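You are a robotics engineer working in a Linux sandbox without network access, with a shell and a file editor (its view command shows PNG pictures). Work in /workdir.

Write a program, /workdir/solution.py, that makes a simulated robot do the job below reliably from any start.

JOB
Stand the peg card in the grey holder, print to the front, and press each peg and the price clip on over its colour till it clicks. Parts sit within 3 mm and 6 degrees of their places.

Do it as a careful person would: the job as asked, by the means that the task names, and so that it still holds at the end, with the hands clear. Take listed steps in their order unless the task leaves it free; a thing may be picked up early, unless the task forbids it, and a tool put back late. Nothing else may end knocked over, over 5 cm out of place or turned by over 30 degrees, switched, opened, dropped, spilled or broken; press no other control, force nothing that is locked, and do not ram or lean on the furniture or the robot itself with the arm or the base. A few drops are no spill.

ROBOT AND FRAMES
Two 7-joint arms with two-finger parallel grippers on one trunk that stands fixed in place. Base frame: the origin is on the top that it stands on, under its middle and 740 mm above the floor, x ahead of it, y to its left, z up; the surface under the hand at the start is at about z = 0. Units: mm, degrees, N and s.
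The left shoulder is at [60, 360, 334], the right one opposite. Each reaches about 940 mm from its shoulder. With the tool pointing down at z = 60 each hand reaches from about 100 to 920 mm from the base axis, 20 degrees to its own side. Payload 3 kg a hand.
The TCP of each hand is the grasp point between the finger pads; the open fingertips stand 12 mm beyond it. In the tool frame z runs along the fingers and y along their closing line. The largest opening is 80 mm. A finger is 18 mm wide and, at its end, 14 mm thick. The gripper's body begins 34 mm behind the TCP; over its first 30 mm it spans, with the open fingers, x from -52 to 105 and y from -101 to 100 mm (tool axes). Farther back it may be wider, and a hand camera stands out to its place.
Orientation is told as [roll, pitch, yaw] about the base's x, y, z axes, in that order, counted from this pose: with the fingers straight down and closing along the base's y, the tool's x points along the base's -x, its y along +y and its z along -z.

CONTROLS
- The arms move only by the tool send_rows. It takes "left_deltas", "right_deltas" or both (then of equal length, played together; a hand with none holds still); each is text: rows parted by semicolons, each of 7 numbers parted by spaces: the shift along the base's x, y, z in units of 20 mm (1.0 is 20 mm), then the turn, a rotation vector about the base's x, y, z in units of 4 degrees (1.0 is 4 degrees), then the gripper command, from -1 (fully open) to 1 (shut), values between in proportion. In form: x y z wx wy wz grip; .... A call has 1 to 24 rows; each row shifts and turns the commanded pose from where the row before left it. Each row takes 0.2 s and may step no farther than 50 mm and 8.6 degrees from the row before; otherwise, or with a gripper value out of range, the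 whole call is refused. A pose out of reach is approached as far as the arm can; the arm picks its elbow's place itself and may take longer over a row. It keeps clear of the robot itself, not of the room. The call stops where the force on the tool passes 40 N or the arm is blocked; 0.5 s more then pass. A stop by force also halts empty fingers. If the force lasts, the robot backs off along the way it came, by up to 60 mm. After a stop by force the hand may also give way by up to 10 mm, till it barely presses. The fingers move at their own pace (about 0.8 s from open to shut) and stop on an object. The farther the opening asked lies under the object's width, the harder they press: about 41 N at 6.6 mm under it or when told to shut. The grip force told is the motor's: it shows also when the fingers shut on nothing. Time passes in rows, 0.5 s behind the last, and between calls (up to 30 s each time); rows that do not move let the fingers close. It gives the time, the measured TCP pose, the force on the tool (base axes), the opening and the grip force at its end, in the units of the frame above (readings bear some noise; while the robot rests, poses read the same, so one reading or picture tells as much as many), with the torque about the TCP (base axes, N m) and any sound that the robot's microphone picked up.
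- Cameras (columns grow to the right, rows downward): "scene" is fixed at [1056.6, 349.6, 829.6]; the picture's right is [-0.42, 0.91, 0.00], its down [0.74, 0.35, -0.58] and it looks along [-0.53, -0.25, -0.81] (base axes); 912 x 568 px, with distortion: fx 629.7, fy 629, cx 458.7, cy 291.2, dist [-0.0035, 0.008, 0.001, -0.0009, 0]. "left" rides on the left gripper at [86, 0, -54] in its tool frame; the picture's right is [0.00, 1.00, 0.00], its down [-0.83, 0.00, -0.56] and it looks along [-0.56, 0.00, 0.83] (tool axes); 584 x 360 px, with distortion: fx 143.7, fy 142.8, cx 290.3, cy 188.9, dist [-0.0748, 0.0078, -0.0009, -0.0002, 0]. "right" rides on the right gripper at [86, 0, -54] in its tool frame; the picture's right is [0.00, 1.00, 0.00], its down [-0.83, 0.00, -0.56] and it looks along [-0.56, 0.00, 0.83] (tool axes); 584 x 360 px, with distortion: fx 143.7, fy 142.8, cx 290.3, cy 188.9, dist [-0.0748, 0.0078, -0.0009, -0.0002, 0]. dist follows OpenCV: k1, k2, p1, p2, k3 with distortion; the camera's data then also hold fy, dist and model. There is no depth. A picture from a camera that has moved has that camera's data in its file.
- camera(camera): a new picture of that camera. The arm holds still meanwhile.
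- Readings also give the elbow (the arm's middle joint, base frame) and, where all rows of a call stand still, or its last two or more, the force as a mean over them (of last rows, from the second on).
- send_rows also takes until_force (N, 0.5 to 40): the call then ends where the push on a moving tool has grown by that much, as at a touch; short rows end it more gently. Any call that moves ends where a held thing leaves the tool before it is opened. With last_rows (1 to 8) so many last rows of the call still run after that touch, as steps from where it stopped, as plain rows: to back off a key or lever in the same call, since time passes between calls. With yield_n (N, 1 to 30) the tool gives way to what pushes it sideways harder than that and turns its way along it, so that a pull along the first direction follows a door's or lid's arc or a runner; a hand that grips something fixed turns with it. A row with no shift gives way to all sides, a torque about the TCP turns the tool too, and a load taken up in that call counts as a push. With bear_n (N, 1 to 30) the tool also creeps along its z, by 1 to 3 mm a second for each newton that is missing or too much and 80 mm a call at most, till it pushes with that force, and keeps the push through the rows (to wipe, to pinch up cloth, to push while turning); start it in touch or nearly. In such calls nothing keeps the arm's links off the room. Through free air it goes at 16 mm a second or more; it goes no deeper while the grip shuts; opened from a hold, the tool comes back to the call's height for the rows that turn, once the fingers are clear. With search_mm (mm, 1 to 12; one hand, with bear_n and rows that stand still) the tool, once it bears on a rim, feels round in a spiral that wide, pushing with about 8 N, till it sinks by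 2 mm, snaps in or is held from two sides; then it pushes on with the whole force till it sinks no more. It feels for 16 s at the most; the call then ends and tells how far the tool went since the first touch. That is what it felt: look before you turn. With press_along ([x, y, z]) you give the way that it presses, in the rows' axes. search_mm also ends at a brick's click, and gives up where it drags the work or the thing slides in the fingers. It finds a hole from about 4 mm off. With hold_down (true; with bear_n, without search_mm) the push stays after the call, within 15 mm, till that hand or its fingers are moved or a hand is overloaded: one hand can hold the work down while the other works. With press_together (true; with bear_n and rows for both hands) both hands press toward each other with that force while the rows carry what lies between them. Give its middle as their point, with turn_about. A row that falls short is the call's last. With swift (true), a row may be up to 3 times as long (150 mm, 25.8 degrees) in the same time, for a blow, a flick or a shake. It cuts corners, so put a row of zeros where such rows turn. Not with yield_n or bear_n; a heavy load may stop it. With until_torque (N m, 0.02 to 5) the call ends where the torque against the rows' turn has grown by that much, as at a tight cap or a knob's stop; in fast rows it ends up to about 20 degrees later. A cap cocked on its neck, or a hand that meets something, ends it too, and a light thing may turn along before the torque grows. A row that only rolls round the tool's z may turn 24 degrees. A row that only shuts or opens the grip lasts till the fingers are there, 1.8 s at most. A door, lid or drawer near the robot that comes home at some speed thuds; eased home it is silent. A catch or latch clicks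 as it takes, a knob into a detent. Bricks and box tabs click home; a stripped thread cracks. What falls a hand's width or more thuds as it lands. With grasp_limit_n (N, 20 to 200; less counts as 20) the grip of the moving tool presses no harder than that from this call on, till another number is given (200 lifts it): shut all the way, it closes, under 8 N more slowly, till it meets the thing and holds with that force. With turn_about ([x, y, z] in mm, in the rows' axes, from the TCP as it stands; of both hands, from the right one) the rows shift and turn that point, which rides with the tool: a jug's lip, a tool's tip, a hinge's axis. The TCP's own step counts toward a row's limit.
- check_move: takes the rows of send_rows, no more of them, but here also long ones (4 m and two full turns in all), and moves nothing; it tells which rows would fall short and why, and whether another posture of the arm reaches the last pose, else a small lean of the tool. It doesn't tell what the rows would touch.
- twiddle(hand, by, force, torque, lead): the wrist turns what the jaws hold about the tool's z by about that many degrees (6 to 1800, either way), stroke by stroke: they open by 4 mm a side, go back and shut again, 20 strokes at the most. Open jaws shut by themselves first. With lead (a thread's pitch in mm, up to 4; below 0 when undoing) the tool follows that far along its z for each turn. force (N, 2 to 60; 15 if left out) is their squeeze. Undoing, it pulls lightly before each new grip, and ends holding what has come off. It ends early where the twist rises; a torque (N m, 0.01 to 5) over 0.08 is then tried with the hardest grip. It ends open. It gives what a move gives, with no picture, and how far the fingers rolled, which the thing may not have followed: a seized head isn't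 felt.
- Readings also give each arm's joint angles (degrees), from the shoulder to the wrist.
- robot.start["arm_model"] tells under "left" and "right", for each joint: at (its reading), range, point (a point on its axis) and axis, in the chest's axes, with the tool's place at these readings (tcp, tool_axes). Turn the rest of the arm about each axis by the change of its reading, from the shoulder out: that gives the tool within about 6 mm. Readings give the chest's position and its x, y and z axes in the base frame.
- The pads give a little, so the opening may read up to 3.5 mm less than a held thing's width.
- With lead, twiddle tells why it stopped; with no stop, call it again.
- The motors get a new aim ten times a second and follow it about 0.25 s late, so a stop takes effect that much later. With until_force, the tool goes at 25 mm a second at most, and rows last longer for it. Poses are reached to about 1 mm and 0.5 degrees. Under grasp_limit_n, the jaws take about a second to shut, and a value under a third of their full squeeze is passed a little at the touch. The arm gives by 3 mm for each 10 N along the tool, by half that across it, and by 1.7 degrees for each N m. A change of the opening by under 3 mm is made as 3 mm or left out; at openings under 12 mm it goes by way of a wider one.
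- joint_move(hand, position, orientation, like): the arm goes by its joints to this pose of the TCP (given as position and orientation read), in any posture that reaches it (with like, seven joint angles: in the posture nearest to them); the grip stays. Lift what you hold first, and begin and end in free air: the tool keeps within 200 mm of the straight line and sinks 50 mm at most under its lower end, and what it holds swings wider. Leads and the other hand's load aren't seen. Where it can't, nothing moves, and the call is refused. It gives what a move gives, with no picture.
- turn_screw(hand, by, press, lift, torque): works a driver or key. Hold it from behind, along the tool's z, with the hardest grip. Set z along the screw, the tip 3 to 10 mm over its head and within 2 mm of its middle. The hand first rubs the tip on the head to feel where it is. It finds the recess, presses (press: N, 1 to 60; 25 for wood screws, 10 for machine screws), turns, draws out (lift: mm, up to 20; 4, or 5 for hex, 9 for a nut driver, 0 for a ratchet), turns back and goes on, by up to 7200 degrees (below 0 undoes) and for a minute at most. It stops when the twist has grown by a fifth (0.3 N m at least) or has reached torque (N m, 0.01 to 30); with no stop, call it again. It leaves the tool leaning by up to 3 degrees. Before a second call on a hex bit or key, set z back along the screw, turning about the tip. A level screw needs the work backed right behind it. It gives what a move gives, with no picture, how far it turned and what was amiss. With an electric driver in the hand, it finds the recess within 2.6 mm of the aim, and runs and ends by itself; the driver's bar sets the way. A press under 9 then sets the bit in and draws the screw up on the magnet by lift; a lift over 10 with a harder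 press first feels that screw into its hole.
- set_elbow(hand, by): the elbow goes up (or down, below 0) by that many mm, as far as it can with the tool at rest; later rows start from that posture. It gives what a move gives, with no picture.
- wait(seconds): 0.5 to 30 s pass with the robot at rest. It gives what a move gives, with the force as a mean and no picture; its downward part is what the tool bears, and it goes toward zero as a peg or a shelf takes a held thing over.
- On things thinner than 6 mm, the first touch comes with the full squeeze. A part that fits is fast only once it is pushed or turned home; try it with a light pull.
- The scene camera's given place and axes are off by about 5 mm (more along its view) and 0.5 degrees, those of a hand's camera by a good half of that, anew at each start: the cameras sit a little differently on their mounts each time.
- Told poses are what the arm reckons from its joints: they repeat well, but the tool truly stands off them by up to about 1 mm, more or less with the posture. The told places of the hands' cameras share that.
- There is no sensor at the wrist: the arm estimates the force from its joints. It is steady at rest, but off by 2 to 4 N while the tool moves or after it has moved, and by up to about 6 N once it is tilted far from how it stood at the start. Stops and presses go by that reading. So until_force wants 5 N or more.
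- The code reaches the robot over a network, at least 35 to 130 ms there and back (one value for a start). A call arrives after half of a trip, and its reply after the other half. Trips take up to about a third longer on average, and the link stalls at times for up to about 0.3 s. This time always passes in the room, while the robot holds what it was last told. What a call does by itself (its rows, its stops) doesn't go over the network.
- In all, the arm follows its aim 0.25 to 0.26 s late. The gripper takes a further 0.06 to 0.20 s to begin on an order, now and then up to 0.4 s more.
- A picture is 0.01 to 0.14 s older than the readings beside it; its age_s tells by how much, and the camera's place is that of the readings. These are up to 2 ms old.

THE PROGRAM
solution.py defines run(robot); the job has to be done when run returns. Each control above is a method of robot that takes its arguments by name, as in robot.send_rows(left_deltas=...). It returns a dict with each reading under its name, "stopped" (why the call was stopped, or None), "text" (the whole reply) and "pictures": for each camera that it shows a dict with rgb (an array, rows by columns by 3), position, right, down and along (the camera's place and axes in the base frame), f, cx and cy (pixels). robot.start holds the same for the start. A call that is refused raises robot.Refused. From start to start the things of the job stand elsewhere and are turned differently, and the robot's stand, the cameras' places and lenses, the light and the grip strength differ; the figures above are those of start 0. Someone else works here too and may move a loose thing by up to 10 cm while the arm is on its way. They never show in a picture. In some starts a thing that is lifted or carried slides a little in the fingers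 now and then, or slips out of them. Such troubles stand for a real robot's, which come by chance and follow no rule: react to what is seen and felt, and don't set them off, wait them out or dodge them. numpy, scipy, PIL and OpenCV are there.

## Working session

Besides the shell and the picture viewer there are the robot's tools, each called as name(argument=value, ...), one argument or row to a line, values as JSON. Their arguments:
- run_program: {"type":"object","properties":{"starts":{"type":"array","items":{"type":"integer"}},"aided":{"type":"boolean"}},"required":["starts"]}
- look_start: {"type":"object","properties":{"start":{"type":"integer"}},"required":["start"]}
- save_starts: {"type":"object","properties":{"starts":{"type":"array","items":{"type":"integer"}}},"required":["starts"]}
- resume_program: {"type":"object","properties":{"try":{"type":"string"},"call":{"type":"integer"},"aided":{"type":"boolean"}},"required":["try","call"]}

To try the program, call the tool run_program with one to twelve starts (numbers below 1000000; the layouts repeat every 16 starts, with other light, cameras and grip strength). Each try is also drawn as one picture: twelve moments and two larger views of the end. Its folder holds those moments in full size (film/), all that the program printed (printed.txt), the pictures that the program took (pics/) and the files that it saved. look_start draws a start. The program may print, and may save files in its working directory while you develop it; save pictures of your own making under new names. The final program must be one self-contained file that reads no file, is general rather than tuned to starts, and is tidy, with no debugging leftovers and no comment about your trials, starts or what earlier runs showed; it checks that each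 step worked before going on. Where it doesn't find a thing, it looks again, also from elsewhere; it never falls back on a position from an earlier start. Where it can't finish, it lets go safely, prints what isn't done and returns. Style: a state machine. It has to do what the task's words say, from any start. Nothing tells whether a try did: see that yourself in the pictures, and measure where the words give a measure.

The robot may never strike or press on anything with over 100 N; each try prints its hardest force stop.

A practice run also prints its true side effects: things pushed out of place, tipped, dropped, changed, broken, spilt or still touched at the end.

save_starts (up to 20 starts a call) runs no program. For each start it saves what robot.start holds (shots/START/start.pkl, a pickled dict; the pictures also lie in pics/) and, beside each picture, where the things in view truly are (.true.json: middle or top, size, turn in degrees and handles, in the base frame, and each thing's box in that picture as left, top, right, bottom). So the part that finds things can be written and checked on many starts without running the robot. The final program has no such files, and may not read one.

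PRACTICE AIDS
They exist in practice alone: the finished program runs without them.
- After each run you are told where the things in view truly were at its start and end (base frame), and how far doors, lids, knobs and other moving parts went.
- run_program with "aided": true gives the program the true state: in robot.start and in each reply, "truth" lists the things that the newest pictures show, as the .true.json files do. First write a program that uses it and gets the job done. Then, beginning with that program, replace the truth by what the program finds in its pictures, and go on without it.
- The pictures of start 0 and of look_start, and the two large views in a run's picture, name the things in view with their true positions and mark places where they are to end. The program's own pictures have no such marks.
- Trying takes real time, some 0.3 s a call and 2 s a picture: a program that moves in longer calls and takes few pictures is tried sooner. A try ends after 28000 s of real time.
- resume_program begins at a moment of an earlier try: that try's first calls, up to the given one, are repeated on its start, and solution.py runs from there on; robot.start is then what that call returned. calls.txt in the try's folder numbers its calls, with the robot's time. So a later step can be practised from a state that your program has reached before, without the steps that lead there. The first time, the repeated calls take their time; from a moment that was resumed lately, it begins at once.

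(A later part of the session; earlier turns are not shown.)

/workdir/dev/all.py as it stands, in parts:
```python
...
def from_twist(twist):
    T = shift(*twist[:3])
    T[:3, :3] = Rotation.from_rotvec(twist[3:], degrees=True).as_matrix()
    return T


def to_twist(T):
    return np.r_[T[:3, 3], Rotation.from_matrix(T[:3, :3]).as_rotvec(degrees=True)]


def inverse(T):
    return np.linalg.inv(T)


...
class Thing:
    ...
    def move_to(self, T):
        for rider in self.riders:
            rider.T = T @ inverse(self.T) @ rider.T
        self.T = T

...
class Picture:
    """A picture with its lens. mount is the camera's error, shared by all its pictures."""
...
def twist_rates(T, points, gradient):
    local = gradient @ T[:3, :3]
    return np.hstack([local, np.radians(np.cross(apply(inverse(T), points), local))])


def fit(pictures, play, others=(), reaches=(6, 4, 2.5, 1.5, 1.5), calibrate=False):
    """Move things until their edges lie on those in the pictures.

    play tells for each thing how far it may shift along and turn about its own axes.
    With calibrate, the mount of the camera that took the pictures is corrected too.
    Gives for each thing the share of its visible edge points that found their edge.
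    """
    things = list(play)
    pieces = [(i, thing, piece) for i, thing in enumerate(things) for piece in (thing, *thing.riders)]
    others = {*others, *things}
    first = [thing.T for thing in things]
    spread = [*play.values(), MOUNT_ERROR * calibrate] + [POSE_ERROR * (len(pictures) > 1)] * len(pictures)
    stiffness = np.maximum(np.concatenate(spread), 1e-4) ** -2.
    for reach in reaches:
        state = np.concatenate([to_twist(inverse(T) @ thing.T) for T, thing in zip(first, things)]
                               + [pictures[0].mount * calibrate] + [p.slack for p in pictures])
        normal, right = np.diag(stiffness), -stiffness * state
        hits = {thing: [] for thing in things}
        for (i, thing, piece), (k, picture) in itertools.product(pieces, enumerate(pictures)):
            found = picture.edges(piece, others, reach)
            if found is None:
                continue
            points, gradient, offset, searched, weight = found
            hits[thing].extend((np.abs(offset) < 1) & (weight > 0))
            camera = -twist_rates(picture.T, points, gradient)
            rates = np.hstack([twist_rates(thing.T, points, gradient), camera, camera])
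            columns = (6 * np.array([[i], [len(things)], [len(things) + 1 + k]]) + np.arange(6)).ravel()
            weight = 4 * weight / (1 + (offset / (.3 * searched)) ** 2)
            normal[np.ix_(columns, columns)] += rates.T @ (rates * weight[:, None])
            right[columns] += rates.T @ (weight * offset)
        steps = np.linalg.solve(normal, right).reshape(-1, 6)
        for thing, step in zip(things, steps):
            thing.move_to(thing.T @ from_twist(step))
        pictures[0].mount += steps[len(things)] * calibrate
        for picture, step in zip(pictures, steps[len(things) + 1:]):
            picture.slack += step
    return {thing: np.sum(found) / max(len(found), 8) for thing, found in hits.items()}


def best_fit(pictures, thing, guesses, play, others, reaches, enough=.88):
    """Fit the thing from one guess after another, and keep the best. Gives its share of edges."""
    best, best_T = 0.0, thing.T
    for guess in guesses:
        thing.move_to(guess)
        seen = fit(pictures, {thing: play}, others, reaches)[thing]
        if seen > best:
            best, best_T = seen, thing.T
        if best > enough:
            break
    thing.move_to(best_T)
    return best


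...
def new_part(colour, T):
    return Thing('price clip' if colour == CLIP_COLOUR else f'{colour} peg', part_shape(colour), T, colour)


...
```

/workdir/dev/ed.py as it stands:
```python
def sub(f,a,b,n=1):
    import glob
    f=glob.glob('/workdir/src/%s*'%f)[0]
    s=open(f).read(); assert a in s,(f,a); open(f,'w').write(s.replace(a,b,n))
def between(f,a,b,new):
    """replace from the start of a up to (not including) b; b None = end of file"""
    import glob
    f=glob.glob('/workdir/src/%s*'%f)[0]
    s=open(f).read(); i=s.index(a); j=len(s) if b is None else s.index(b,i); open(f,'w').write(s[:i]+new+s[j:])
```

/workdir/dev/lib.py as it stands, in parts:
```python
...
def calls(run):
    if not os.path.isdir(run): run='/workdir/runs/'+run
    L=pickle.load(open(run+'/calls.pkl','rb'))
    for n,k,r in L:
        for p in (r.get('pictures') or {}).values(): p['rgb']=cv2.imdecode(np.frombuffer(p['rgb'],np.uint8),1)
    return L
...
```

```bash
cd /workdir && cat dev/ctx.sh dev/chk.py; ls shots | head -30; python - <<'E'
import json,glob,numpy as np
for s in range(16):
    fs=glob.glob(f'/workdir/shots/{s}/pics/*.true.json')
    T={}
    for f in fs:
        d=json.load(open(f))
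        for t in (d if isinstance(d,list) else d.get('things',d)):
            T[(t['name'],tuple(t['centre']))]=t
    out=[]
    for (n,c),t in sorted(T.items()):
        if 'peg' in n and 'card' not in n: continue
        out.append(f"{n}:{c[0]:.0f},{c[1]:.0f}/{t['yaw']:.0f}")
    pegs=sorted([(round(c[0]),round(c[1]),n[0]) for (n,c),t in T.items() if 'peg' in n and 'card' not in n])
    print(s,' '.join(out)); print('    ',' '.join(f'{c}{x},{y}' for x,y,c in pegs))
E
```

```text
#!/bin/bash
# ctx.sh run call before after
f=/workdir/runs/$1/notes.txt; n=$(grep -n "^  #$2 " $f | head -1 | cut -d: -f1); sed -n "$((n-$3)),$((n+$4))p" $f | sed 's/, / /g;s/  */ /g' | cut -c1-${5:-190}
from lib import *
import re
L=pickle.load(open('/workdir/runs/%s/calls.pkl'%sys.argv[1],'rb')); a,b=int(sys.argv[2]),int(sys.argv[3])
R={}
for i,(n,k,r) in enumerate(L):
    R.update(r)
    if a<=i<=b:
        if n=='joint_move': print(i,n,k['hand'],r.get(k['hand']+'_joint angles'),r.get('refused'))
        if n!='check_move' or 'text' not in r: continue
        h=list(k)[0][:-7]
        T=pose(R[h+'_position'],*R[h+'_orientation'][::-1]); P=[]
        for row in k[h+'_deltas'].split(';'):
            v=np.array(row.split(),float); T=stepped(T,v[:3]*20,v[3:6]*4); P.append(T)
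        m=re.search(r'short: row (.*?) \(row (\d+): (.*?); short by ([\d.]+) mm and ([\d.]+) degrees(.*)',r['text'])
        print(i,h[0],len(P),P[-1][:3,3].round(),'yaw',round(yaw_of(P[-1])),'lean',round(-np.degrees(np.arcsin(P[-1][2,0]))),*(('|',m[1].replace(' ',''),P[int(m[2])-1][:3,3].round(),m[3][-12:],m[4],m[6][2:18]) if m else ['OK']))
0
1
10
11
12
13
14
15
2
3
4
5
6
7
8
9
0 card rest:466,-31/173 leaflet:474,-225/169 peg card:466,-31/173 price clip:312,114/-174
     g132,239 r167,234 g203,229 r239,224 b274,219 b310,214 r685,178 b720,185 y756,193 y791,200 g826,208 y861,215
1 card rest:526,59/5 leaflet:575,236/-7 peg card:526,59/5 price clip:826,39/4
     y109,-187 g145,-184 y181,-181 y216,-178 b252,-175 r288,-172 b635,-153 b667,-169 r700,-185 g732,-201 r764,-217 g796,-233
2 clip rail:706,-105/26 leaflet:508,187/10 peg card:482,-21/0 price clip:706,-105/26
     y181,-341 g212,-324 y244,-307 y276,-289 b307,-272 r339,-255 b511,-211 b547,-207 r582,-204 g618,-201 r654,-197 g690,-194
3 card rest:466,-2/10 leaflet:517,276/20 peg card:466,-2/10 price clip:812,-3/32
     y303,-187 g338,-192 y374,-198 y410,-204 b445,-209 r481,-215 b666,-202 b702,-199 r738,-196 g774,-192 r810,-189 g846,-186
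4 card rest:569,50/2 leaflet:583,253/-12 peg card:569,50/2 price clip:732,-13/-19
     y126,-112 g154,-134 y183,-156 y211,-178 b240,-200 r268,-222 b673,-237 b705,-219 r736,-202 g768,-185 r800,-167 g831,-150
5 card rest:577,29/6 leaflet:536,201/2 peg card:577,29/6 price clip:732,-129/-28
     y206,-211 g241,-219 y276,-227 y311,-234 b346,-242 r382,-250 b612,-224 b645,-237 r679,-250 g712,-263 r746,-276 g780,-289
6 card rest:476,40/1 peg card:476,40/1 price clip:754,18/-10
     y223,-255 g259,-258 y294,-261 p312,-262 y330,-263 b366,-266 r402,-269 b603,-124 b639,-131 r674,-138 g709,-145 r745,-152 g780,-159
7 card rest:587,38/1 leaflet:508,210/-8 peg card:587,38/1 price clip:755,-95/-7
     g176,-189 y210,-176 y243,-162 b276,-149 r310,-135 b582,-208 b618,-204 r654,-200 p672,-198 g690,-196 r726,-192 g761,-188
8 card rest:578,8/-1 leaflet:391,170/-5 peg card:578,8/-1 price clip:788,6/-28
     y178,-203 g209,-222 y240,-241 y270,-260 b301,-279 r331,-298 b567,-181 b603,-186 r639,-190 g675,-194 r710,-198 g746,-202
9 clip rail:704,13/-15 leaflet:536,273/-4 peg card:445,74/2 price clip:704,13/-15
     y156,-158 g191,-167 y226,-176 y261,-185 b296,-194 r330,-204 b627,-171 b662,-163 r697,-156 g733,-148 r768,-141 g803,-133
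10 clip rail:667,46/34 leaflet:434,249/4 peg card:391,23/-5 price clip:667,46/34
     y182,-168 g218,-165 y254,-161 y290,-158 b326,-155 r361,-151 b701,-134 b737,-141 r772,-148 g807,-155 r843,-161 g878,-168
11 leaflet:615,289/-2 peg card:531,67/-18 price clip:741,-49/18
     y257,-114 g291,-125 y326,-135 p343,-140 y360,-145 b395,-156 r429,-166 b602,-163 b638,-168 r673,-174 g709,-179 r744,-184 g780,-190
12 card rest:446,35/-5 clip rail:679,-57/15 peg card:446,35/-5 price clip:679,-57/15
     y162,-200 g196,-188 y230,-177 y265,-165 b299,-154 r333,-142 b598,-144 b629,-162 r660,-180 g691,-198 r722,-217 g753,-235
13 card rest:496,48/-4 leaflet:531,279/-19 peg card:496,48/-4 price clip:767,30/-15
     y313,-305 g342,-284 y371,-262 y401,-241 b430,-220 r459,-199 b716,-212 b748,-195 r780,-179 g812,-163 r845,-147 g877,-130
14 card rest:600,-18/-176 leaflet:373,-209/173 peg card:600,-18/-176 price clip:229,78/171
     g183,280 r211,258 g240,236 r268,214 b297,192 b325,170 r619,160 b651,177 y682,194 y714,212 g746,229 y777,246
15 card rest:443,58/-20 clip rail:788,43/27 peg card:443,58/-20 price clip:788,43/27
     y208,-213 g243,-205 y278,-197 y313,-188 b349,-180 r384,-172 b604,-208 b639,-200 r674,-193 g709,-185 r744,-177 g780,-170
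```

```bash
cd /workdir && cp -r src dev/src_v2 && cat > dev/replay.py <<'E'
from lib import *
import copy
class End(BaseException): pass
class Replay:
    class Refused(Exception): pass
    def __init__(s,L): s.L=L; s.i=0; s.start={k:v for k,v in L[0][2].items() if k!='truth'}
    def __getattr__(s,name):
        def call(**k):
            s.i+=1
            if s.i>=len(s.L): raise End('end')
            n,kk,r=s.L[s.i]
            if n!=name: raise End('diverged at %d: %s vs %s'%(s.i,n,name))
            if 'refused' in r: raise s.Refused(r['refused'])
            return {a:b for a,b in r.items() if a!='truth'}
        return call
E
cat > dev/t.py <<'E'
from replay import *
out=[]
class J(Job):
    def watch_part(self,picture):
        a=self.arm
        out.append(dict(run=run,call=self.robot.i,data=picture.data,mount=a.mount.copy(),T=a.T,opening=a.opening,held=a.held.T.copy(),colour=a.held.thing.colour,truth=self.robot.L[self.robot.i][2].get('truth')))
        super().watch_part(picture)
for run in sys.argv[2:]:
    r=Replay(calls(run))
    try: J(r).run()
    except End as e: print(run,e)
    print(run,r.i,len(r.L),len(out),flush=True)
pickle.dump(out,open(sys.argv[1],'wb'))
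E
cd dev; (time python t.py ih1.pkl 016_start100002 016_start200014 016_start400001 016_start500006 | grep 016_) 2>&1 & (python t.py ih2.pkl 016_start300008 016_start600009 016_start700010 016_start800015 | grep 016_); wait
```

```text
016_start300008 770 771 12
016_start600009 406 407 25
016_start700010 386 387 38
016_start800015 387 388 51
016_start100002 801 802 13
016_start200014 414 415 26
016_start400001 423 424 39
016_start500006 403 404 59

real	3m26.335s
user	2m48.749s
sys	0m0.866s
```

```bash
cd /workdir/dev && python - <<'E'
from ed import *
sub('30','def fit(pictures, play, others=(), reaches=(6, 4, 2.5, 1.5, 1.5), calibrate=False):','def fit(pictures, play, others=(), reaches=(6, 4, 2.5, 1.5, 1.5), calibrate=False, pivot=np.eye(4)):')
sub('30','''    play tells for each thing how far it may shift along and turn about its own axes.
''','''    play tells for each thing how far it may shift along and turn about the axes of the
    pivot, which is a pose in the thing's frame.
''')
sub('30','first = [thing.T for thing in things]','first = [thing.T @ pivot for thing in things]')
sub('30','to_twist(inverse(T) @ thing.T) for T, thing','to_twist(inverse(T) @ thing.T @ pivot) for T, thing')
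sub('30','twist_rates(thing.T, points','twist_rates(thing.T @ pivot, points')
sub('30','thing.move_to(thing.T @ from_twist(step))','thing.move_to(thing.T @ pivot @ from_twist(step) @ inverse(pivot))')
sub('30','reaches, enough=.88):','reaches, enough=.88, pivot=np.eye(4)):')
sub('30','others, reaches)[thing]','others, reaches, pivot=pivot)[thing]')
E
cat > t2.py <<'E'
from lib import *
D=pickle.load(open('ih1.pkl','rb'))+pickle.load(open('ih2.pkl','rb'))
R=[]
for i,d in enumerate(D):
    if '500006' in d['run'] and d['call']>340: continue
    P=Picture(d['data'],d['mount'],d['T'],d['opening']); H=d['held']; exp=d['T']@inverse(H)
    row=[]
    for play in ((4,.5,4,.5,6,.5),(.4,.5,4,.5,6,.5),(.4,.5,4,.5,2,.5)):
        part=new_part(d['colour'],exp)
        s=fit([P],{part:play},[],pivot=H)[part]
        tw=to_twist(inverse(d['T'])@part.T@H); row+=[s,*tw[[0,1,2,4]]]
    along=abs(H[0,1])>.5; lean=-np.degrees(np.arcsin(d['T'][2,0]))
    R.append([d['colour']=='orange',along,lean]+row)
    if along or abs(lean)>15 or d['colour']=='orange' or abs(row[9])>2 or abs(row[8])>1.5: print(i,d['run'][9:],d['call'],d['colour'][0],'A' if along else ' ',round(lean),np.round(row,1))
R=np.array(R); m=(R[:,0]==0)&(R[:,1]==0)
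print(R[m,3:].mean(0)); print(R[m,3:].std(0))
E
python t2.py
```

```text
0 100002 65 r   0 [ 1.  -1.6  0.1  2.7  1.   1.  -0.1  0.2  1.6  2.1  1.  -0.1  0.2  1.4  1.6]
1 100002 89 y   18 [ 1.  -0.3  0.3  0.5  0.6  1.  -0.   0.3  0.3  0.6  1.  -0.   0.3  0.2  0.5]
4 100002 162 r   0 [ 1.  -1.3 -0.1  2.9  0.3  1.  -0.1 -0.1  2.   1.1  1.  -0.1 -0.1  1.9  0.9]
5 100002 186 y   25 [ 1.  -0.1 -0.5  0.9  0.1  1.  -0.  -0.5  0.8  0.1  1.  -0.  -0.5  0.8  0.2]
6 100002 218 g   39 [ 0.8 -0.4  0.1 -1.4 -1.2  0.8 -0.   0.1 -1.9 -1.3  0.8 -0.   0.  -1.5 -0.8]
7 100002 221 g   52 [ 1.  -0.2 -0.  -0.3 -0.   1.  -0.  -0.  -0.4 -0.   1.  -0.  -0.  -0.4 -0. ]
9 100002 266 r A 0 [ 1.  -1.1 -0.1  0.5 -1.4  1.  -0.  -0.1 -0.1 -0.8  1.  -0.  -0.2 -0.2 -0.8]
10 100002 360 g   39 [ 1.  -0.1 -0.  -1.  -0.   1.  -0.  -0.  -1.1  0.   1.  -0.  -0.  -1.1  0. ]
11 100002 436 b A 0 [ 1.   2.5  0.3 -2.1  0.8  1.   0.1  0.2 -0.6 -0.5  1.   0.1  0.2 -0.6 -0.4]
12 100002 529 o   0 [ 1.   1.6  0.  -1.3  4.   1.   0.  -0.  -0.5  2.2  1.  -0.  -0.  -0.9  1. ]
17 200014 158 r   10 [ 1.  -1.3  0.1  1.5  1.9  1.  -0.1  0.1  0.7  2.6  1.  -0.1  0.1  0.6  2.1]
18 200014 182 y   1 [ 1.  -0.5 -0.1  0.3  2.2  1.  -0.1 -0.1  0.1  2.7  1.  -0.1 -0.   0.1  2.4]
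19 200014 207 g   18 [ 1.   0.3 -0.4  0.4  1.3  1.   0.  -0.4  0.6  1.2  1.  -0.  -0.4  0.6  1. ]
21 200014 257 r   32 [ 1.  -1.1 -0.   1.3  0.3  1.  -0.  -0.   0.7  0.7  1.  -0.  -0.   0.7  0.7]
23 200014 320 g   39 [ 0.9 -0.2  0.2  0.7  0.5  0.9 -0.   0.1  0.6  0.6  0.9 -0.   0.1  0.6  0.6]
25 200014 372 o   0 [ 1.   1.7  0.1 -1.4  5.7  1.   0.1  0.1 -0.2  4.1  1.  -0.   0.1 -1.   1.8]
27 400001 80 y   18 [ 1.  -0.8 -0.2  0.3  0.1  1.  -0.  -0.2 -0.2  0.5  1.  -0.  -0.2 -0.3  0.4]
29 400001 129 b   0 [ 1.  -0.9  0.4  2.2  2.1  1.  -0.1  0.3  1.6  2.8  1.  -0.1  0.3  1.4  2.2]
30 400001 153 r   0 [ 1.  -1.8 -0.3  2.   0.7  1.  -0.1 -0.4  0.8  2.1  1.  -0.1 -0.4  0.6  1.7]
31 400001 177 y   25 [ 1.   0.5 -0.1 -0.3  0.2  1.   0.  -0.   0.  -0.   1.   0.  -0.   0.   0.1]
35 400001 289 y   46 [ 1.  -0.8  0.1  0.1  0.   1.   0.   0.1 -0.4  0.   1.   0.   0.1 -0.4  0. ]
36 400001 321 g   39 [ 0.9  0.6 -0.1 -0.8  0.7  0.9  0.  -0.1 -0.4  0.5  0.9  0.  -0.1 -0.4  0.4]
38 400001 395 o   18 [1.  2.1 0.5 0.2 2.9 1.  0.1 0.6 0.8 0.8 1.  0.1 0.6 0.6 0.4]
46 500006 239 b   39 [ 1.  -0.1  0.1  0.2 -0.6  1.   0.   0.1  0.1 -0.5  1.   0.   0.1  0.1 -0.5]
48 500006 289 y   32 [ 1.   0.1  0.  -0.6 -0.3  1.  -0.   0.  -0.6 -0.4  1.   0.   0.  -0.6 -0.3]
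49 500006 313 g   25 [ 1.   1.8  0.6 -1.   0.8  1.   0.   0.6 -0.2 -0.2  1.   0.1  0.6 -0.2 -0.1]
50 500006 338 b A 0 [ 1.   2.6  0.  -3.2  0.3  1.   0.1  0.1 -2.  -1.2  1.   0.1  0.1 -2.  -1.1]
59 300008 55 r   0 [ 1.  -2.6  0.3  2.9 -0.1  1.  -0.1  0.2  1.8  2.3  1.  -0.1  0.3  1.7  1.8]
60 300008 98 y   25 [ 1.  -1.5  0.3  0.9  0.1  1.  -0.   0.3 -0.1  0.9  1.  -0.   0.3 -0.2  0.7]
61 300008 123 g   0 [ 1.  -1.2  0.5  1.5  1.6  1.  -0.1  0.5  0.8  2.7  1.  -0.1  0.5  0.6  2.2]
62 300008 148 b   18 [ 1.  -1.2 -0.2  1.4  0.9  1.  -0.  -0.2  0.7  1.6  1.  -0.1 -0.2  0.5  1.2]
64 300008 197 y   32 [ 1.  -0.5  0.3  0.6 -0.   1.  -0.   0.3  0.3  0.1  1.  -0.   0.3  0.3  0.1]
66 300008 247 b A 0 [ 1.  -1.9 -0.3  0.8 -0.6  1.  -0.1 -0.2 -0.2  0.5  1.  -0.1 -0.2 -0.2  0.5]
67 300008 289 r   46 [ 1.   0.1  0.4 -0.6 -0.   1.  -0.   0.4 -0.6  0.1  1.   0.   0.4 -0.5 -0. ]
68 300008 363 g   46 [ 1.  -0.5 -0.1  0.2 -0.1  1.  -0.  -0.1 -0.1 -0.1  1.  -0.  -0.1 -0.1 -0.2]
69 300008 430 b A 0 [ 1.  -1.5  0.1  0.5 -1.2  1.  -0.1  0.2 -0.3 -0.4  1.  -0.1  0.2 -0.3 -0.4]
70 300008 512 o   18 [ 1.   1.   0.1 -0.2  2.9  1.   0.   0.1  0.5  2.5  1.  -0.   0.   0.   1.3]
71 600009 56 r   0 [ 1.  -2.1  0.   2.4  0.6  1.  -0.1 -0.   1.1  2.1  1.  -0.2 -0.   0.9  1.6]
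73 600009 105 g   0 [ 1.   0.3 -0.1  1.7  0.5  1.   0.  -0.1  1.9  0.1  1.   0.  -0.1  1.9  0.1]
76 600009 183 y   25 [ 1.  -1.2  0.2  1.1  0.3  1.  -0.   0.2  0.3  0.8  1.  -0.   0.2  0.2  0.6]
77 600009 207 g   0 [ 1.  -1.   0.1  3.9  1.4  1.  -0.   0.1  3.3  2.3  1.  -0.1  0.1  3.1  1.7]
78 600009 230 b   0 [1.  1.7 0.2 0.6 2.6 1.  0.1 0.2 1.8 1.5 1.  0.1 0.2 1.7 1. ]
80 600009 287 y   39 [ 1.  -0.   0.3  0.2  0.1  1.  -0.   0.3  0.2  0.   1.   0.   0.3  0.2  0. ]
81 600009 311 g   32 [ 1.   1.2  0.1 -0.5  0.7  1.   0.   0.1  0.1  0.3  1.   0.   0.1  0.1  0.2]
83 600009 362 o   0 [ 1.   2.6  0.1 -2.   4.7  1.   0.1  0.1 -0.2  2.2  1.   0.1  0.1 -0.5  1. ]
90 700010 209 g   18 [ 0.9  1.1 -0.2 -0.2  0.7  0.9  0.  -0.2  0.3 -0.1  0.9  0.  -0.2  0.3 -0.1]
92 700010 263 r   46 [ 1.  -0.4 -0.5  1.   0.5  1.  -0.  -0.5  0.8  0.6  1.  -0.  -0.5  0.8  0.6]
93 700010 288 y   25 [ 1.  -0.1 -0.1 -0.6  0.1  1.   0.  -0.1 -0.7  0.2  1.  -0.  -0.1 -0.7  0.2]
94 700010 314 g   18 [ 1.   0.5  0.4  0.2  0.9  1.   0.   0.3  0.5  0.6  1.  -0.   0.3  0.5  0.5]
95 700010 339 b   10 [ 1.  -0.4  0.   0.3  4.1  1.  -0.  -0.   0.1  4.5  1.  -0.1  0.   0.1  3.8]
96 700010 363 o   0 [ 1.  -0.2  0.2  0.2  4.2  1.  -0.   0.2  0.2  4.6  1.  -0.1  0.2 -0.4  2.7]
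97 800015 59 r   0 [ 1.  -1.1  0.3  0.8  1.6  1.  -0.   0.3  0.4  2.4  1.  -0.1  0.3  0.4  2.1]
99 800015 109 g   0 [ 1.  -1.1  0.1  2.2  0.1  1.  -0.   0.1  1.5  1.2  1.  -0.1  0.1  1.5  0.8]
105 800015 259 r   1 [ 1.  -1.6  0.   2.7  0.8  1.  -0.1  0.   1.6  2.   1.  -0.1  0.1  1.4  1.4]
106 800015 285 y   25 [ 1.  -0.3 -0.2 -0.3 -0.6  1.  -0.  -0.2 -0.4 -0.5  1.  -0.  -0.2 -0.4 -0.5]
107 800015 311 g   18 [ 0.9 -0.1 -0.1 -0.   0.6  0.9  0.  -0.   0.1  0.4  0.9  0.  -0.   0.2  0.4]
109 800015 364 o   18 [ 1.  -0.4  0.4  1.3  2.4  1.  -0.   0.4  1.1  2.7  1.  -0.   0.5  0.6  1.5]
[ 0.99 -0.18  0.06  0.48  0.79  0.99 -0.01  0.05  0.38  0.89  0.99 -0.03  0.06  0.34  0.71]
[0.03 1.13 0.22 1.11 0.92 0.03 0.04 0.22 0.76 1.06 0.03 0.06 0.22 0.7  0.84]
```

```bash
cd /workdir/dev && python chk.py 016_start300008 520 556; echo; python chk.py 016_start300008 225 300 | tail -32
```

```text
524 r 15 [ 490. -227.  420.] yaw 151 lean 0 OK
526 joint_move right [-11.0, -22.1, 40.5, 72.8, 17.1, 123.1, -16.3] None
527 l 18 [ 176. -207.   69.] yaw -32 lean 0 | 8,9,10,11,12,13,14,15,16,17,18 [ 361. -105.  470.] he other arm 40.0 no clear posture
528 l 18 [ 176. -207.   69.] yaw -32 lean 0 | 8,9,10,11,12,13,14,15,16,17,18 [308. -72. 470.] he other arm 57.0 no clear posture
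529 l 24 [ 176. -207.   69.] yaw 148 lean 0 | 13,14,15,16,17,18,19,20,21,22,23,24 [368. -96. 470.] he other arm 32.0 no clear posture
530 l 24 [ 176. -207.   69.] yaw 148 lean 0 | 12,13,14,15,16,17,18,19,20,21,22,23,24 [344. -38. 470.] he other arm 8.0 no clear posture
531 l 18 [ 176. -207.   69.] yaw -32 lean 10 | 8,9,10,11,12,13,14,15,16,17,18 [ 361. -105.  470.] he other arm 40.0 no clear posture
532 l 18 [ 176. -207.   69.] yaw -32 lean 10 | 8,9,10,11,12,13,14,15,16,17,18 [308. -72. 470.] he other arm 37.0 no clear posture
533 l 18 [ 176. -207.   69.] yaw 148 lean 10 | 9,10,11,12,13,14,15,16,17,18 [394. -64. 470.] he other arm 12.0 no clear posture
534 l 18 [ 176. -207.   69.] yaw 148 lean 10 | 9,10,11,12,13,14,15,16,17,18 [341. -42. 470.] he other arm 40.0 no clear posture
535 l 18 [ 176. -207.   69.] yaw -32 lean -10 | 8,9,10,11,12,13,14,15,16,17,18 [ 361. -105.  470.] he other arm 55.0 no clear posture
536 l 18 [ 176. -207.   69.] yaw -32 lean -10 | 8,9,10,11,12,13,14,15,16,17,18 [308. -72. 470.] he other arm 62.0 no clear posture
537 l 18 [ 176. -207.   69.] yaw 148 lean -10 | 10,11,12,13,14,15,16,17,18 [ 351. -116.  470.] he other arm 34.0 no clear posture
538 l 18 [ 176. -207.   69.] yaw 148 lean -10 | 10,11,12,13,14,15,16,17,18 [294. -84. 470.] he other arm 45.0 no clear posture
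539 l 18 [ 176. -207.   69.] yaw -32 lean 18 | 8,9,10,11,12,13,14,15,16,17,18 [ 361. -105.  470.] he other arm 49.0 no clear posture
540 l 18 [ 176. -207.   69.] yaw -32 lean 18 | 8,9,10,11,12,13,14,15,16,17,18 [308. -72. 470.] he other arm 40.0 no clear posture
541 l 18 [ 176. -207.   69.] yaw 148 lean 18 | 9,10,11,12,13,14,15,16,17,18 [391. -67. 470.] he other arm 46.0 no clear posture
542 l 18 [ 176. -207.   69.] yaw 148 lean 18 | 8,9,10,11,12,13,14,15,16,17,18 [377.   0. 470.] he other arm 7.0 no clear posture
543 l 18 [ 176. -207.   69.] yaw -32 lean -18 | 8,9,10,11,12,13,14,15,16,17,18 [ 361. -105.  470.] he other arm 64.0 no clear posture
544 l 18 [ 176. -207.   69.] yaw -32 lean -18 | 8,9,10,11,12,13,14,15,16,17,18 [308. -72. 470.] he other arm 71.0 no clear posture
545 l 18 [ 176. -207.   69.] yaw 148 lean -18 | 10,11,12,13,14,15,16,17,18 [ 350. -117.  470.] he other arm 32.0 no clear posture
546 l 18 [ 176. -207.   69.] yaw 148 lean -18 | 10,11,12,13,14,15,16,17,18 [292. -85. 470.] he other arm 20.0 no clear posture
547 l 18 [ 176. -207.   69.] yaw -32 lean 25 | 15,16,17,18 [ 197. -197.  160.] he other arm 37.0 no clear posture
548 l 18 [ 176. -207.   69.] yaw -32 lean 25 | 8,9,10,11,12,13,14,15,16,17,18 [308. -72. 470.] he other arm 30.0 no clear posture
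549 l 19 [ 176. -207.   69.] yaw 148 lean 25 | 9,10,11,12,13,14,15,16,17,18,19 [423. -20. 470.] he other arm 10.0 no clear posture
550 l 19 [ 176. -207.   69.] yaw 148 lean 25 | 9,10,11,12,13,14,15,16,17,18,19 [374.  -4. 470.] he other arm 33.0 no clear posture
551 l 18 [ 176. -207.   71.] yaw -32 lean 32 | 15,16,17,18 [ 197. -197.  162.] he other arm 17.0 no clear posture
552 l 18 [ 176. -207.   71.] yaw -32 lean 32 | 8,9,10,11,12,13,14,15,16,17,18 [308. -72. 470.] he other arm 30.0 no clear posture
553 l 19 [ 176. -207.   71.] yaw 148 lean 32 | 9,10,11,12,13,14,15,16,17,18,19 [420. -24. 470.] he other arm 32.0 no clear posture
554 l 19 [ 176. -207.   71.] yaw 148 lean 32 | 9,10,11,12,13,14,15,16,17,18,19 [370.  -8. 470.] he other arm 55.0 no clear posture
555 l 18 [ 176. -207.   80.] yaw -122 lean 0 | 8,9,10,11,12,13,14,15,16,17,18 [ 361. -105.  470.] he other arm 40.0 another posture 
556 l 18 [ 176. -207.   80.] yaw -122 lean 0 | 8,9,10,11,12,13,14,15,16,17,18 [304. -76. 470.] he other arm 63.0 another posture 

238 r 19 [ 564. -178.   80.] yaw 83 lean 0 OK
245 r 8 [ 515. -100.  209.] yaw 90 lean 0 OK
259 r 4 [ 488. -160.  200.] yaw 90 lean 0 OK
262 r 4 [ 538. -160.  200.] yaw 90 lean 0 OK
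265 r 16 [511. -96. 124.] yaw -180 lean 0 OK
279 r 20 [ 635. -186.   76.] yaw -7 lean 46 OK
287 r 9 [ 535. -100.  205.] yaw 0 lean 46 OK
```

View /workdir/runs/016_start300008/film.png

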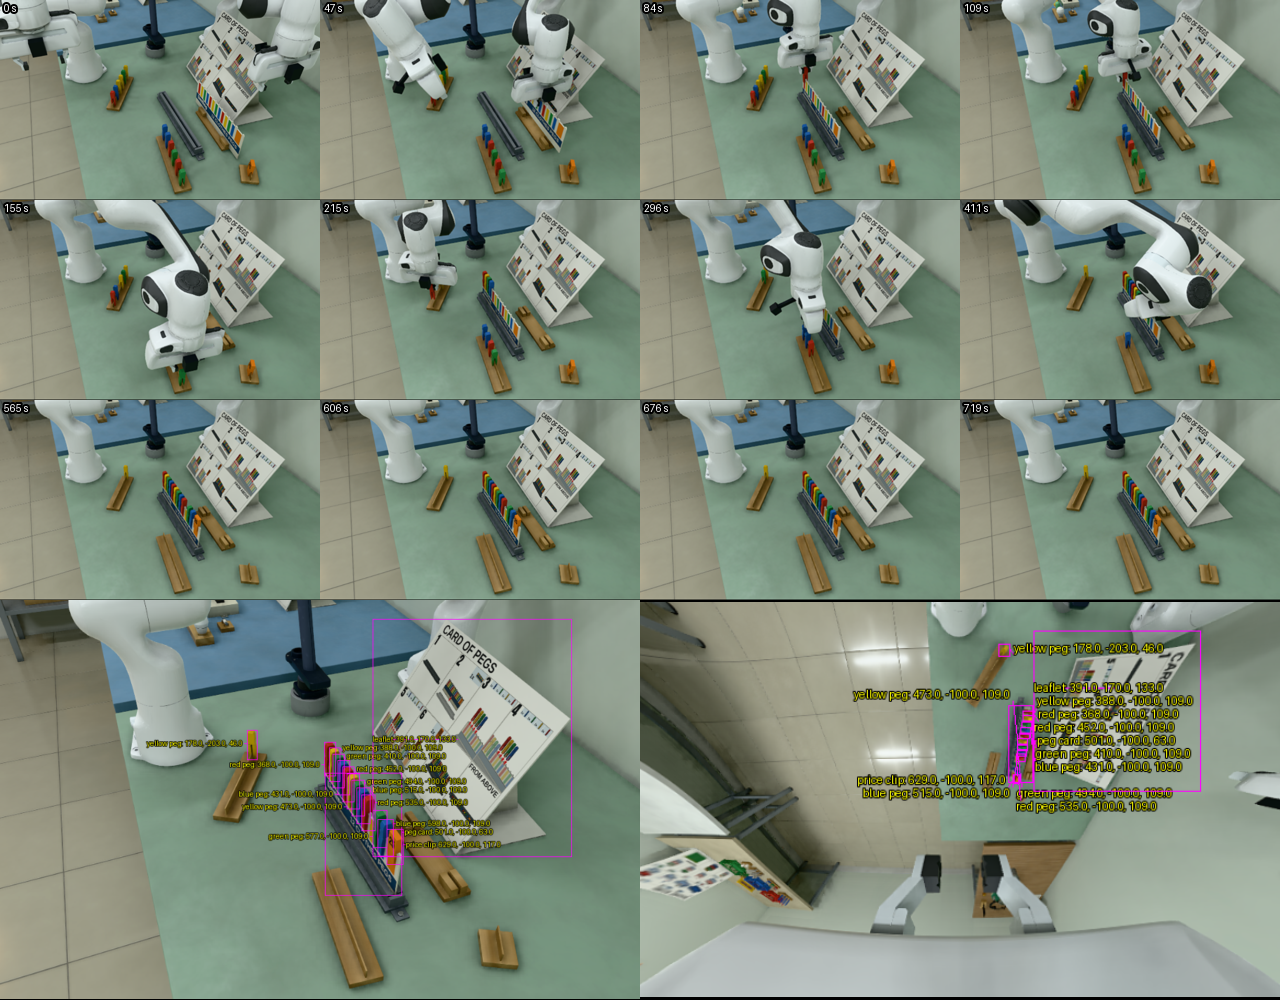

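```bash
cd /workdir/dev && ./ctx.sh 016_start100002 33 22 22 170; echo; ./ctx.sh 016_start500006 32 10 16 170; grep -h '^watch' ../runs/016_start[2-4,6-8]*/notes.txt | sed 's/  */ /g' | cut -c1-110
```

```text
survey [-1.31 3.47 -8.06 0.09 0.04 -0.27] [('holder' [450.1 -100.2]) ('card' [482.3 -22.1]) ('card rest' [482.4 -22.2]) ('leaflet' [523.6 93.9]) ('rail' [599.9 -202.8]) (
STATE take_card None
 #17 check every row is in reach
 #18 t34 r [451.0 -305.1 229.6] [0.1 -24.9 90.2] F [0.7 -0.6 1.1] w 80.0 0.1 
 #19 check every row is in reach
 #20 t40 l [482.4 -22.8 149.5] [0.0 0.3 0.2] F [-2.4 -0.6 2.4] w 35.6 0.1 
 #21 t40 l [482.3 -22.6 149.9] [0.0 0.2 0.1] F [-2.4 -0.6 2.5] w 35.6 0.0 
 #22 camera right
rest 0.8928571428571429 0.8925373134328358 [-0.35 0.43 -0. 0. 0. -0.39]
 #23 t42 l [482.5 -21.1 141.6] [-0.3 -0.2 -0.4] F [-1.1 -0.3 0.6] w 35.6 0.0 
 #24 t44 l [481.3 -21.9 98.0] [0.0 0.3 -0.4] F [-0.1 -2.8 1.6] w 35.6 0.0 {'until_force': 9} 
 #25 t45 l [481.4 -21.8 98.1] [0.0 0.3 0.1] F [0.2 -2.9 1.2] w 2.9 26.4 
 #26 t47 l [481.0 -22.2 128.1] [0.0 0.3 0.1] F [-1.5 -1.5 -0.4] w 3.0 26.1 
STATE stand_card None
 #27 check every row is in reach
 #28 t48 l [450.2 -100.0 140.7] [0.2 -0.1 -0.3] F [-1.1 -1.0 -1.2] w 3.0 25.7 
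 #29 camera right
watch 0.87 [ 0.47 0.81 14.19 0.47 -0.38 14.76] [-0.66 0.3 88.22 -0.11 0.01 0.13]
 #30 t50 l [449.7 -99.6 126.1] [-0.4 -0.2 -0.2] F [-1.8 -0.8 0.4] w 3.0 26.1 
 #31 camera right
watch 0.88 [-0.06 0.46 -1.04 -0.06 -0.18 0.36] [-0.39 -0.02 88.44 -0.2 0.07 0.13]
 #32 t52 l [449.5 -100.6 112.1] [0.1 -0.2 -0.1] F [-2.3 -0.9 1.8] w 3.0 26.0 {'until_force': 7} stopped in row 6 (left hand): the force on the tool changed by as much as 
 #33 camera right
watch 0.85 [ 0.84 0.18 1.46 0.79 -0.47 6.67] [-0.34 0.09 88.06 -0.23 0.8 0.23]
TROUBLE the card does not go into the holder
STATE recover None
 #34 camera scene
 #35 t54 l [450.7 -99.7 146.8] [-0.3 0.1 0.0] F [-1.1 -1.0 0.3] w 3.0 25.6 
STATE stand_card None
 #36 check every row is in reach
 #37 t55 l [449.8 -100.4 141.2] [0.1 0.8 0.0] F [-2.0 -0.9 2.7] w 3.0 25.3 
 #38 camera right
watch 0.86 [-0.32 0.18 15.08 -0.32 -0.08 15. ] [-0.46 0.13 88.16 -0.25 0.79 0.25]
 #39 t56 l [450.3 -100.1 126.2] [-0.4 1.0 0.0] F [-2.5 -1.3 1.3] w 3.0 26.1 
 #40 camera right
watch 0.9 [ 0.07 -0.56 -0.21 0.06 -1.07 -0.55] [-0.42 0.15 88.58 -0.01 0.93 0.31]
 #41 t58 l [449.9 -100.1 108.4] [0.2 0.8 0.0] F [-2.1 0.2 1.2] w 3.0 26.3 {'until_force': 7} 
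 #42 camera right
watch 0.86 [ 0.29 -0.04 -0.04 0.28 0.35 1.42] [-0.51 0.24 87.72 -0.1 1.08 0.13]
 #43 t60 l [450.2 -99.8 96.0] [-0.2 0.9 0.0] F [-2.9 -0.4 2.7] w 3.0 26.3 {'until_force': 7} 
 #44 camera right
watch 0.85 [ 0.2 0.14 -0.22 0.2 0.28 0.48] [-0.36 0.05 87.87 -0.21 1.03 0.18]
 #45 t62 l [450.2 -99.5 94.7] [-0.2 0.9 0.0] F [-2.1 -1.2 1.5] w 36.0 0.0 
 #46 t63 l [450.3 -99.2 147.1] [-0.2 0.9 0.0] F [-1.9 -0.9 0.2] w 36.0 0.2 
STATE check_card None

 #25 t47 l [476.7 41.0 128.2] [-0.3 0.2 1.2] F [0.4 0.8 -0.4] w 3.0 45.4 
STATE stand_card None
 #26 check every row is in reach
 #27 t49 l [501.6 -50.6 140.9] [0.2 0.0 -0.2] F [-0.7 1.9 -0.8] w 3.0 45.3 
 #28 camera right
watch 0.9 [ 0.58 0.31 13.67 0.58 0.55 14.8 ] [ 0.36 -0.6 88.67 0.03 0.21 -0.03]
 #29 t50 l [501.5 -50.2 126.4] [0.2 0.0 -0.2] F [-0.1 -0.5 0.2] w 3.0 44.7 
 #30 camera right
watch 0.9 [ 0.51 0.78 -0.11 0.51 0.66 0.69] [ 0.24 -0.51 88.11 0.05 0.15 0.04]
 #31 t53 l [501.2 -51.1 113.3] [-0.1 0.0 0.0] F [-1.9 -0.6 0.7] w 3.0 45.6 {'until_force': 7} stopped in row 7 (left hand): the force on the tool changed by as much as wa
 #32 camera right
watch 0.86 [ 0.55 -0.34 4.05 0.53 0.11 6.74] [ 0.46 -0.73 87.9 -0.15 0.51 0.13]
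TROUBLE the card does not go into the holder
STATE recover None
 #33 camera scene
 #34 t55 l [501.2 -50.8 148.4] [-0.1 0.1 -0.1] F [-1.1 0.6 -1.1] w 3.0 44.6 
STATE stand_card None
 #35 check every row is in reach
 #36 t56 l [501.7 -51.2 140.6] [-0.5 0.4 -0.6] F [-0.9 0.0 -0.8] w 3.0 45.0 
 #37 camera right
watch 0.92 [ 0.22 0.18 13.96 0.22 -1.89 13.92] [ 0.49 -0.87 88.66 -0.05 0.39 0.01]
 #38 t57 l [501.6 -50.7 127.1] [0.3 0.6 -0.1] F [0.6 0.4 -0.2] w 3.0 45.7 
 #39 camera right
watch 0.9 [-0.01 0.45 1.27 -0.01 0.28 0.58] [ 0.42 -0.4 88.18 -0.02 0.47 0.15]
 #40 t60 l [501.4 -50.6 107.8] [0.0 0.2 0.0] F [0.4 0.6 -0.5] w 3.0 45.4 {'until_force': 7} 
 #41 camera right
watch 0.84 [ 0.48 -0.05 -0.88 0.47 0.71 0.36] [ 0.3 -0.33 88.06 -0.28 0.44 0.07]
watch 0.9 [ 0.29 0.2 15.14 0.29 0.79 15.87] [ -0.43 0.04 87.2 -0.22 0.05 -179.97]
watch 0.88 [ 0.58 -0.57 -0.55 0.58 0.42 0.54] [ -0.22 -0.04 86.8 0.33 -0.3 179.95]
watch 0.88 [-0.06 1.03 0.23 -0.07 -0.92 0.02] [ -0.35 0.11 86.77 -0.25 0.22 -179.89]
watch 0.85 [ 0.56 0.64 1.02 0.56 -0.86 0.77] [ -0.19 -0.09 86.6 -0.24 -0.08 -179.87]
watch 0.9 [-0.54 2.38 16.07 -0.57 -0.42 13.18] [ 0.1 -0.14 87.88 0.06 -0.35 -0.02]
watch 0.9 [-0.53 0.53 -0.01 -0.54 -0.67 -0.32] [ 0.14 -0.32 87.77 0. -0.36 0.18]
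watch 0.89 [ 0.43 -0.38 -0.74 0.43 0.39 0.26] [ 0.26 -0.4 87.74 0.08 -0.31 0.1 ]
watch 0.86 [ 1.14 -0.17 0.85 1.14 0.65 1.08] [ 0.13 -0.08 86.74 -0.25 -0.36 0.09]
watch 0.88 [ 1.02 0.69 14.73 1.02 0.14 15.1 ] [ 0.04 -0.27 87.88 -0.02 0.07 -0. ]
watch 0.89 [-0.27 0.78 -0.3 -0.27 -0.52 0.26] [ 0.08 -0.2 87.72 0.06 0.11 0.14]
watch 0.87 [-0.13 0.84 0.43 -0.13 -0.84 -0.2 ] [-0.01 -0.25 87.79 -0.08 0.18 0.01]
watch 0.86 [ 0.04 1.01 0.5 0.04 -0.2 0.23] [-0.07 -0.1 87.94 -0.28 0.05 0.42]
watch 0.89 [ 1.12 0.66 14.58 1.11 -0.98 16.42] [-0.1 0.28 88.3 -0.2 0.15 -0. ]
watch 0.88 [ 0.52 -0.92 -0.85 0.51 -0.69 0.46] [ 0.05 0.58 88.6 0.03 0.25 0.04]
watch 0.87 [-0.17 0.22 0.59 -0.17 0.99 -0.64] [ 0.09 0.45 88.13 -0.12 0.26 0.04]
watch 0.87 [0.06 0.04 0.32 0.06 0.48 0.72] [ 0.24 0.77 87.78 -0.32 0.28 0.1 ]
watch 0.89 [ 0.62 0.15 13.61 0.61 0.08 15.64] [ 0.34 -0.03 87.98 0.02 -0.01 0.02]
watch 0.9 [ 0.54 -0.27 -0.18 0.54 -0.18 -0.28] [ 0.49 0.15 88.33 0.1 0.08 -0.01]
watch 0.87 [-0.17 -0.06 0.54 -0.17 -0.35 0.73] [ 0.38 0.29 87.66 0.19 0.14 -0.04]
watch 0.86 [-0.29 -0.15 0.52 -0.29 -0.51 0.84] [ 0.14 0.38 87.32 0.01 0.16 -0.03]
watch 0.9 [ 1.35 -0.95 12.94 1.33 0.59 16.36] [ 0.54 0.07 87.75 -0.03 0.45 0.04]
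watch 0.91 [-0.39 0.19 0.47 -0.39 -1.83 0.22] [ 0.39 0.33 87.76 0.08 0.25 0.22]
watch 0.91 [ 0.26 -0.51 -0.63 0.25 1.54 0.46] [ 0.35 0.35 87.68 -0.11 0.51 -0.06]
watch 0.91 [-0.23 0.54 1.15 -0.24 -0.93 0.51] [ 0.32 0.38 87.57 -0.1 0.18 0.11]
watch 0.87 [-0.25 -0.2 -0.65 -0.25 0.1 -0.88] [ 0.66 0.04 87.37 -0.08 0.35 0.07]
watch 0.88 [ 0.06 0.31 0.9 0.06 -0.12 0.79] [ 0.69 0.04 87.06 -0.32 0.28 0.01]
```

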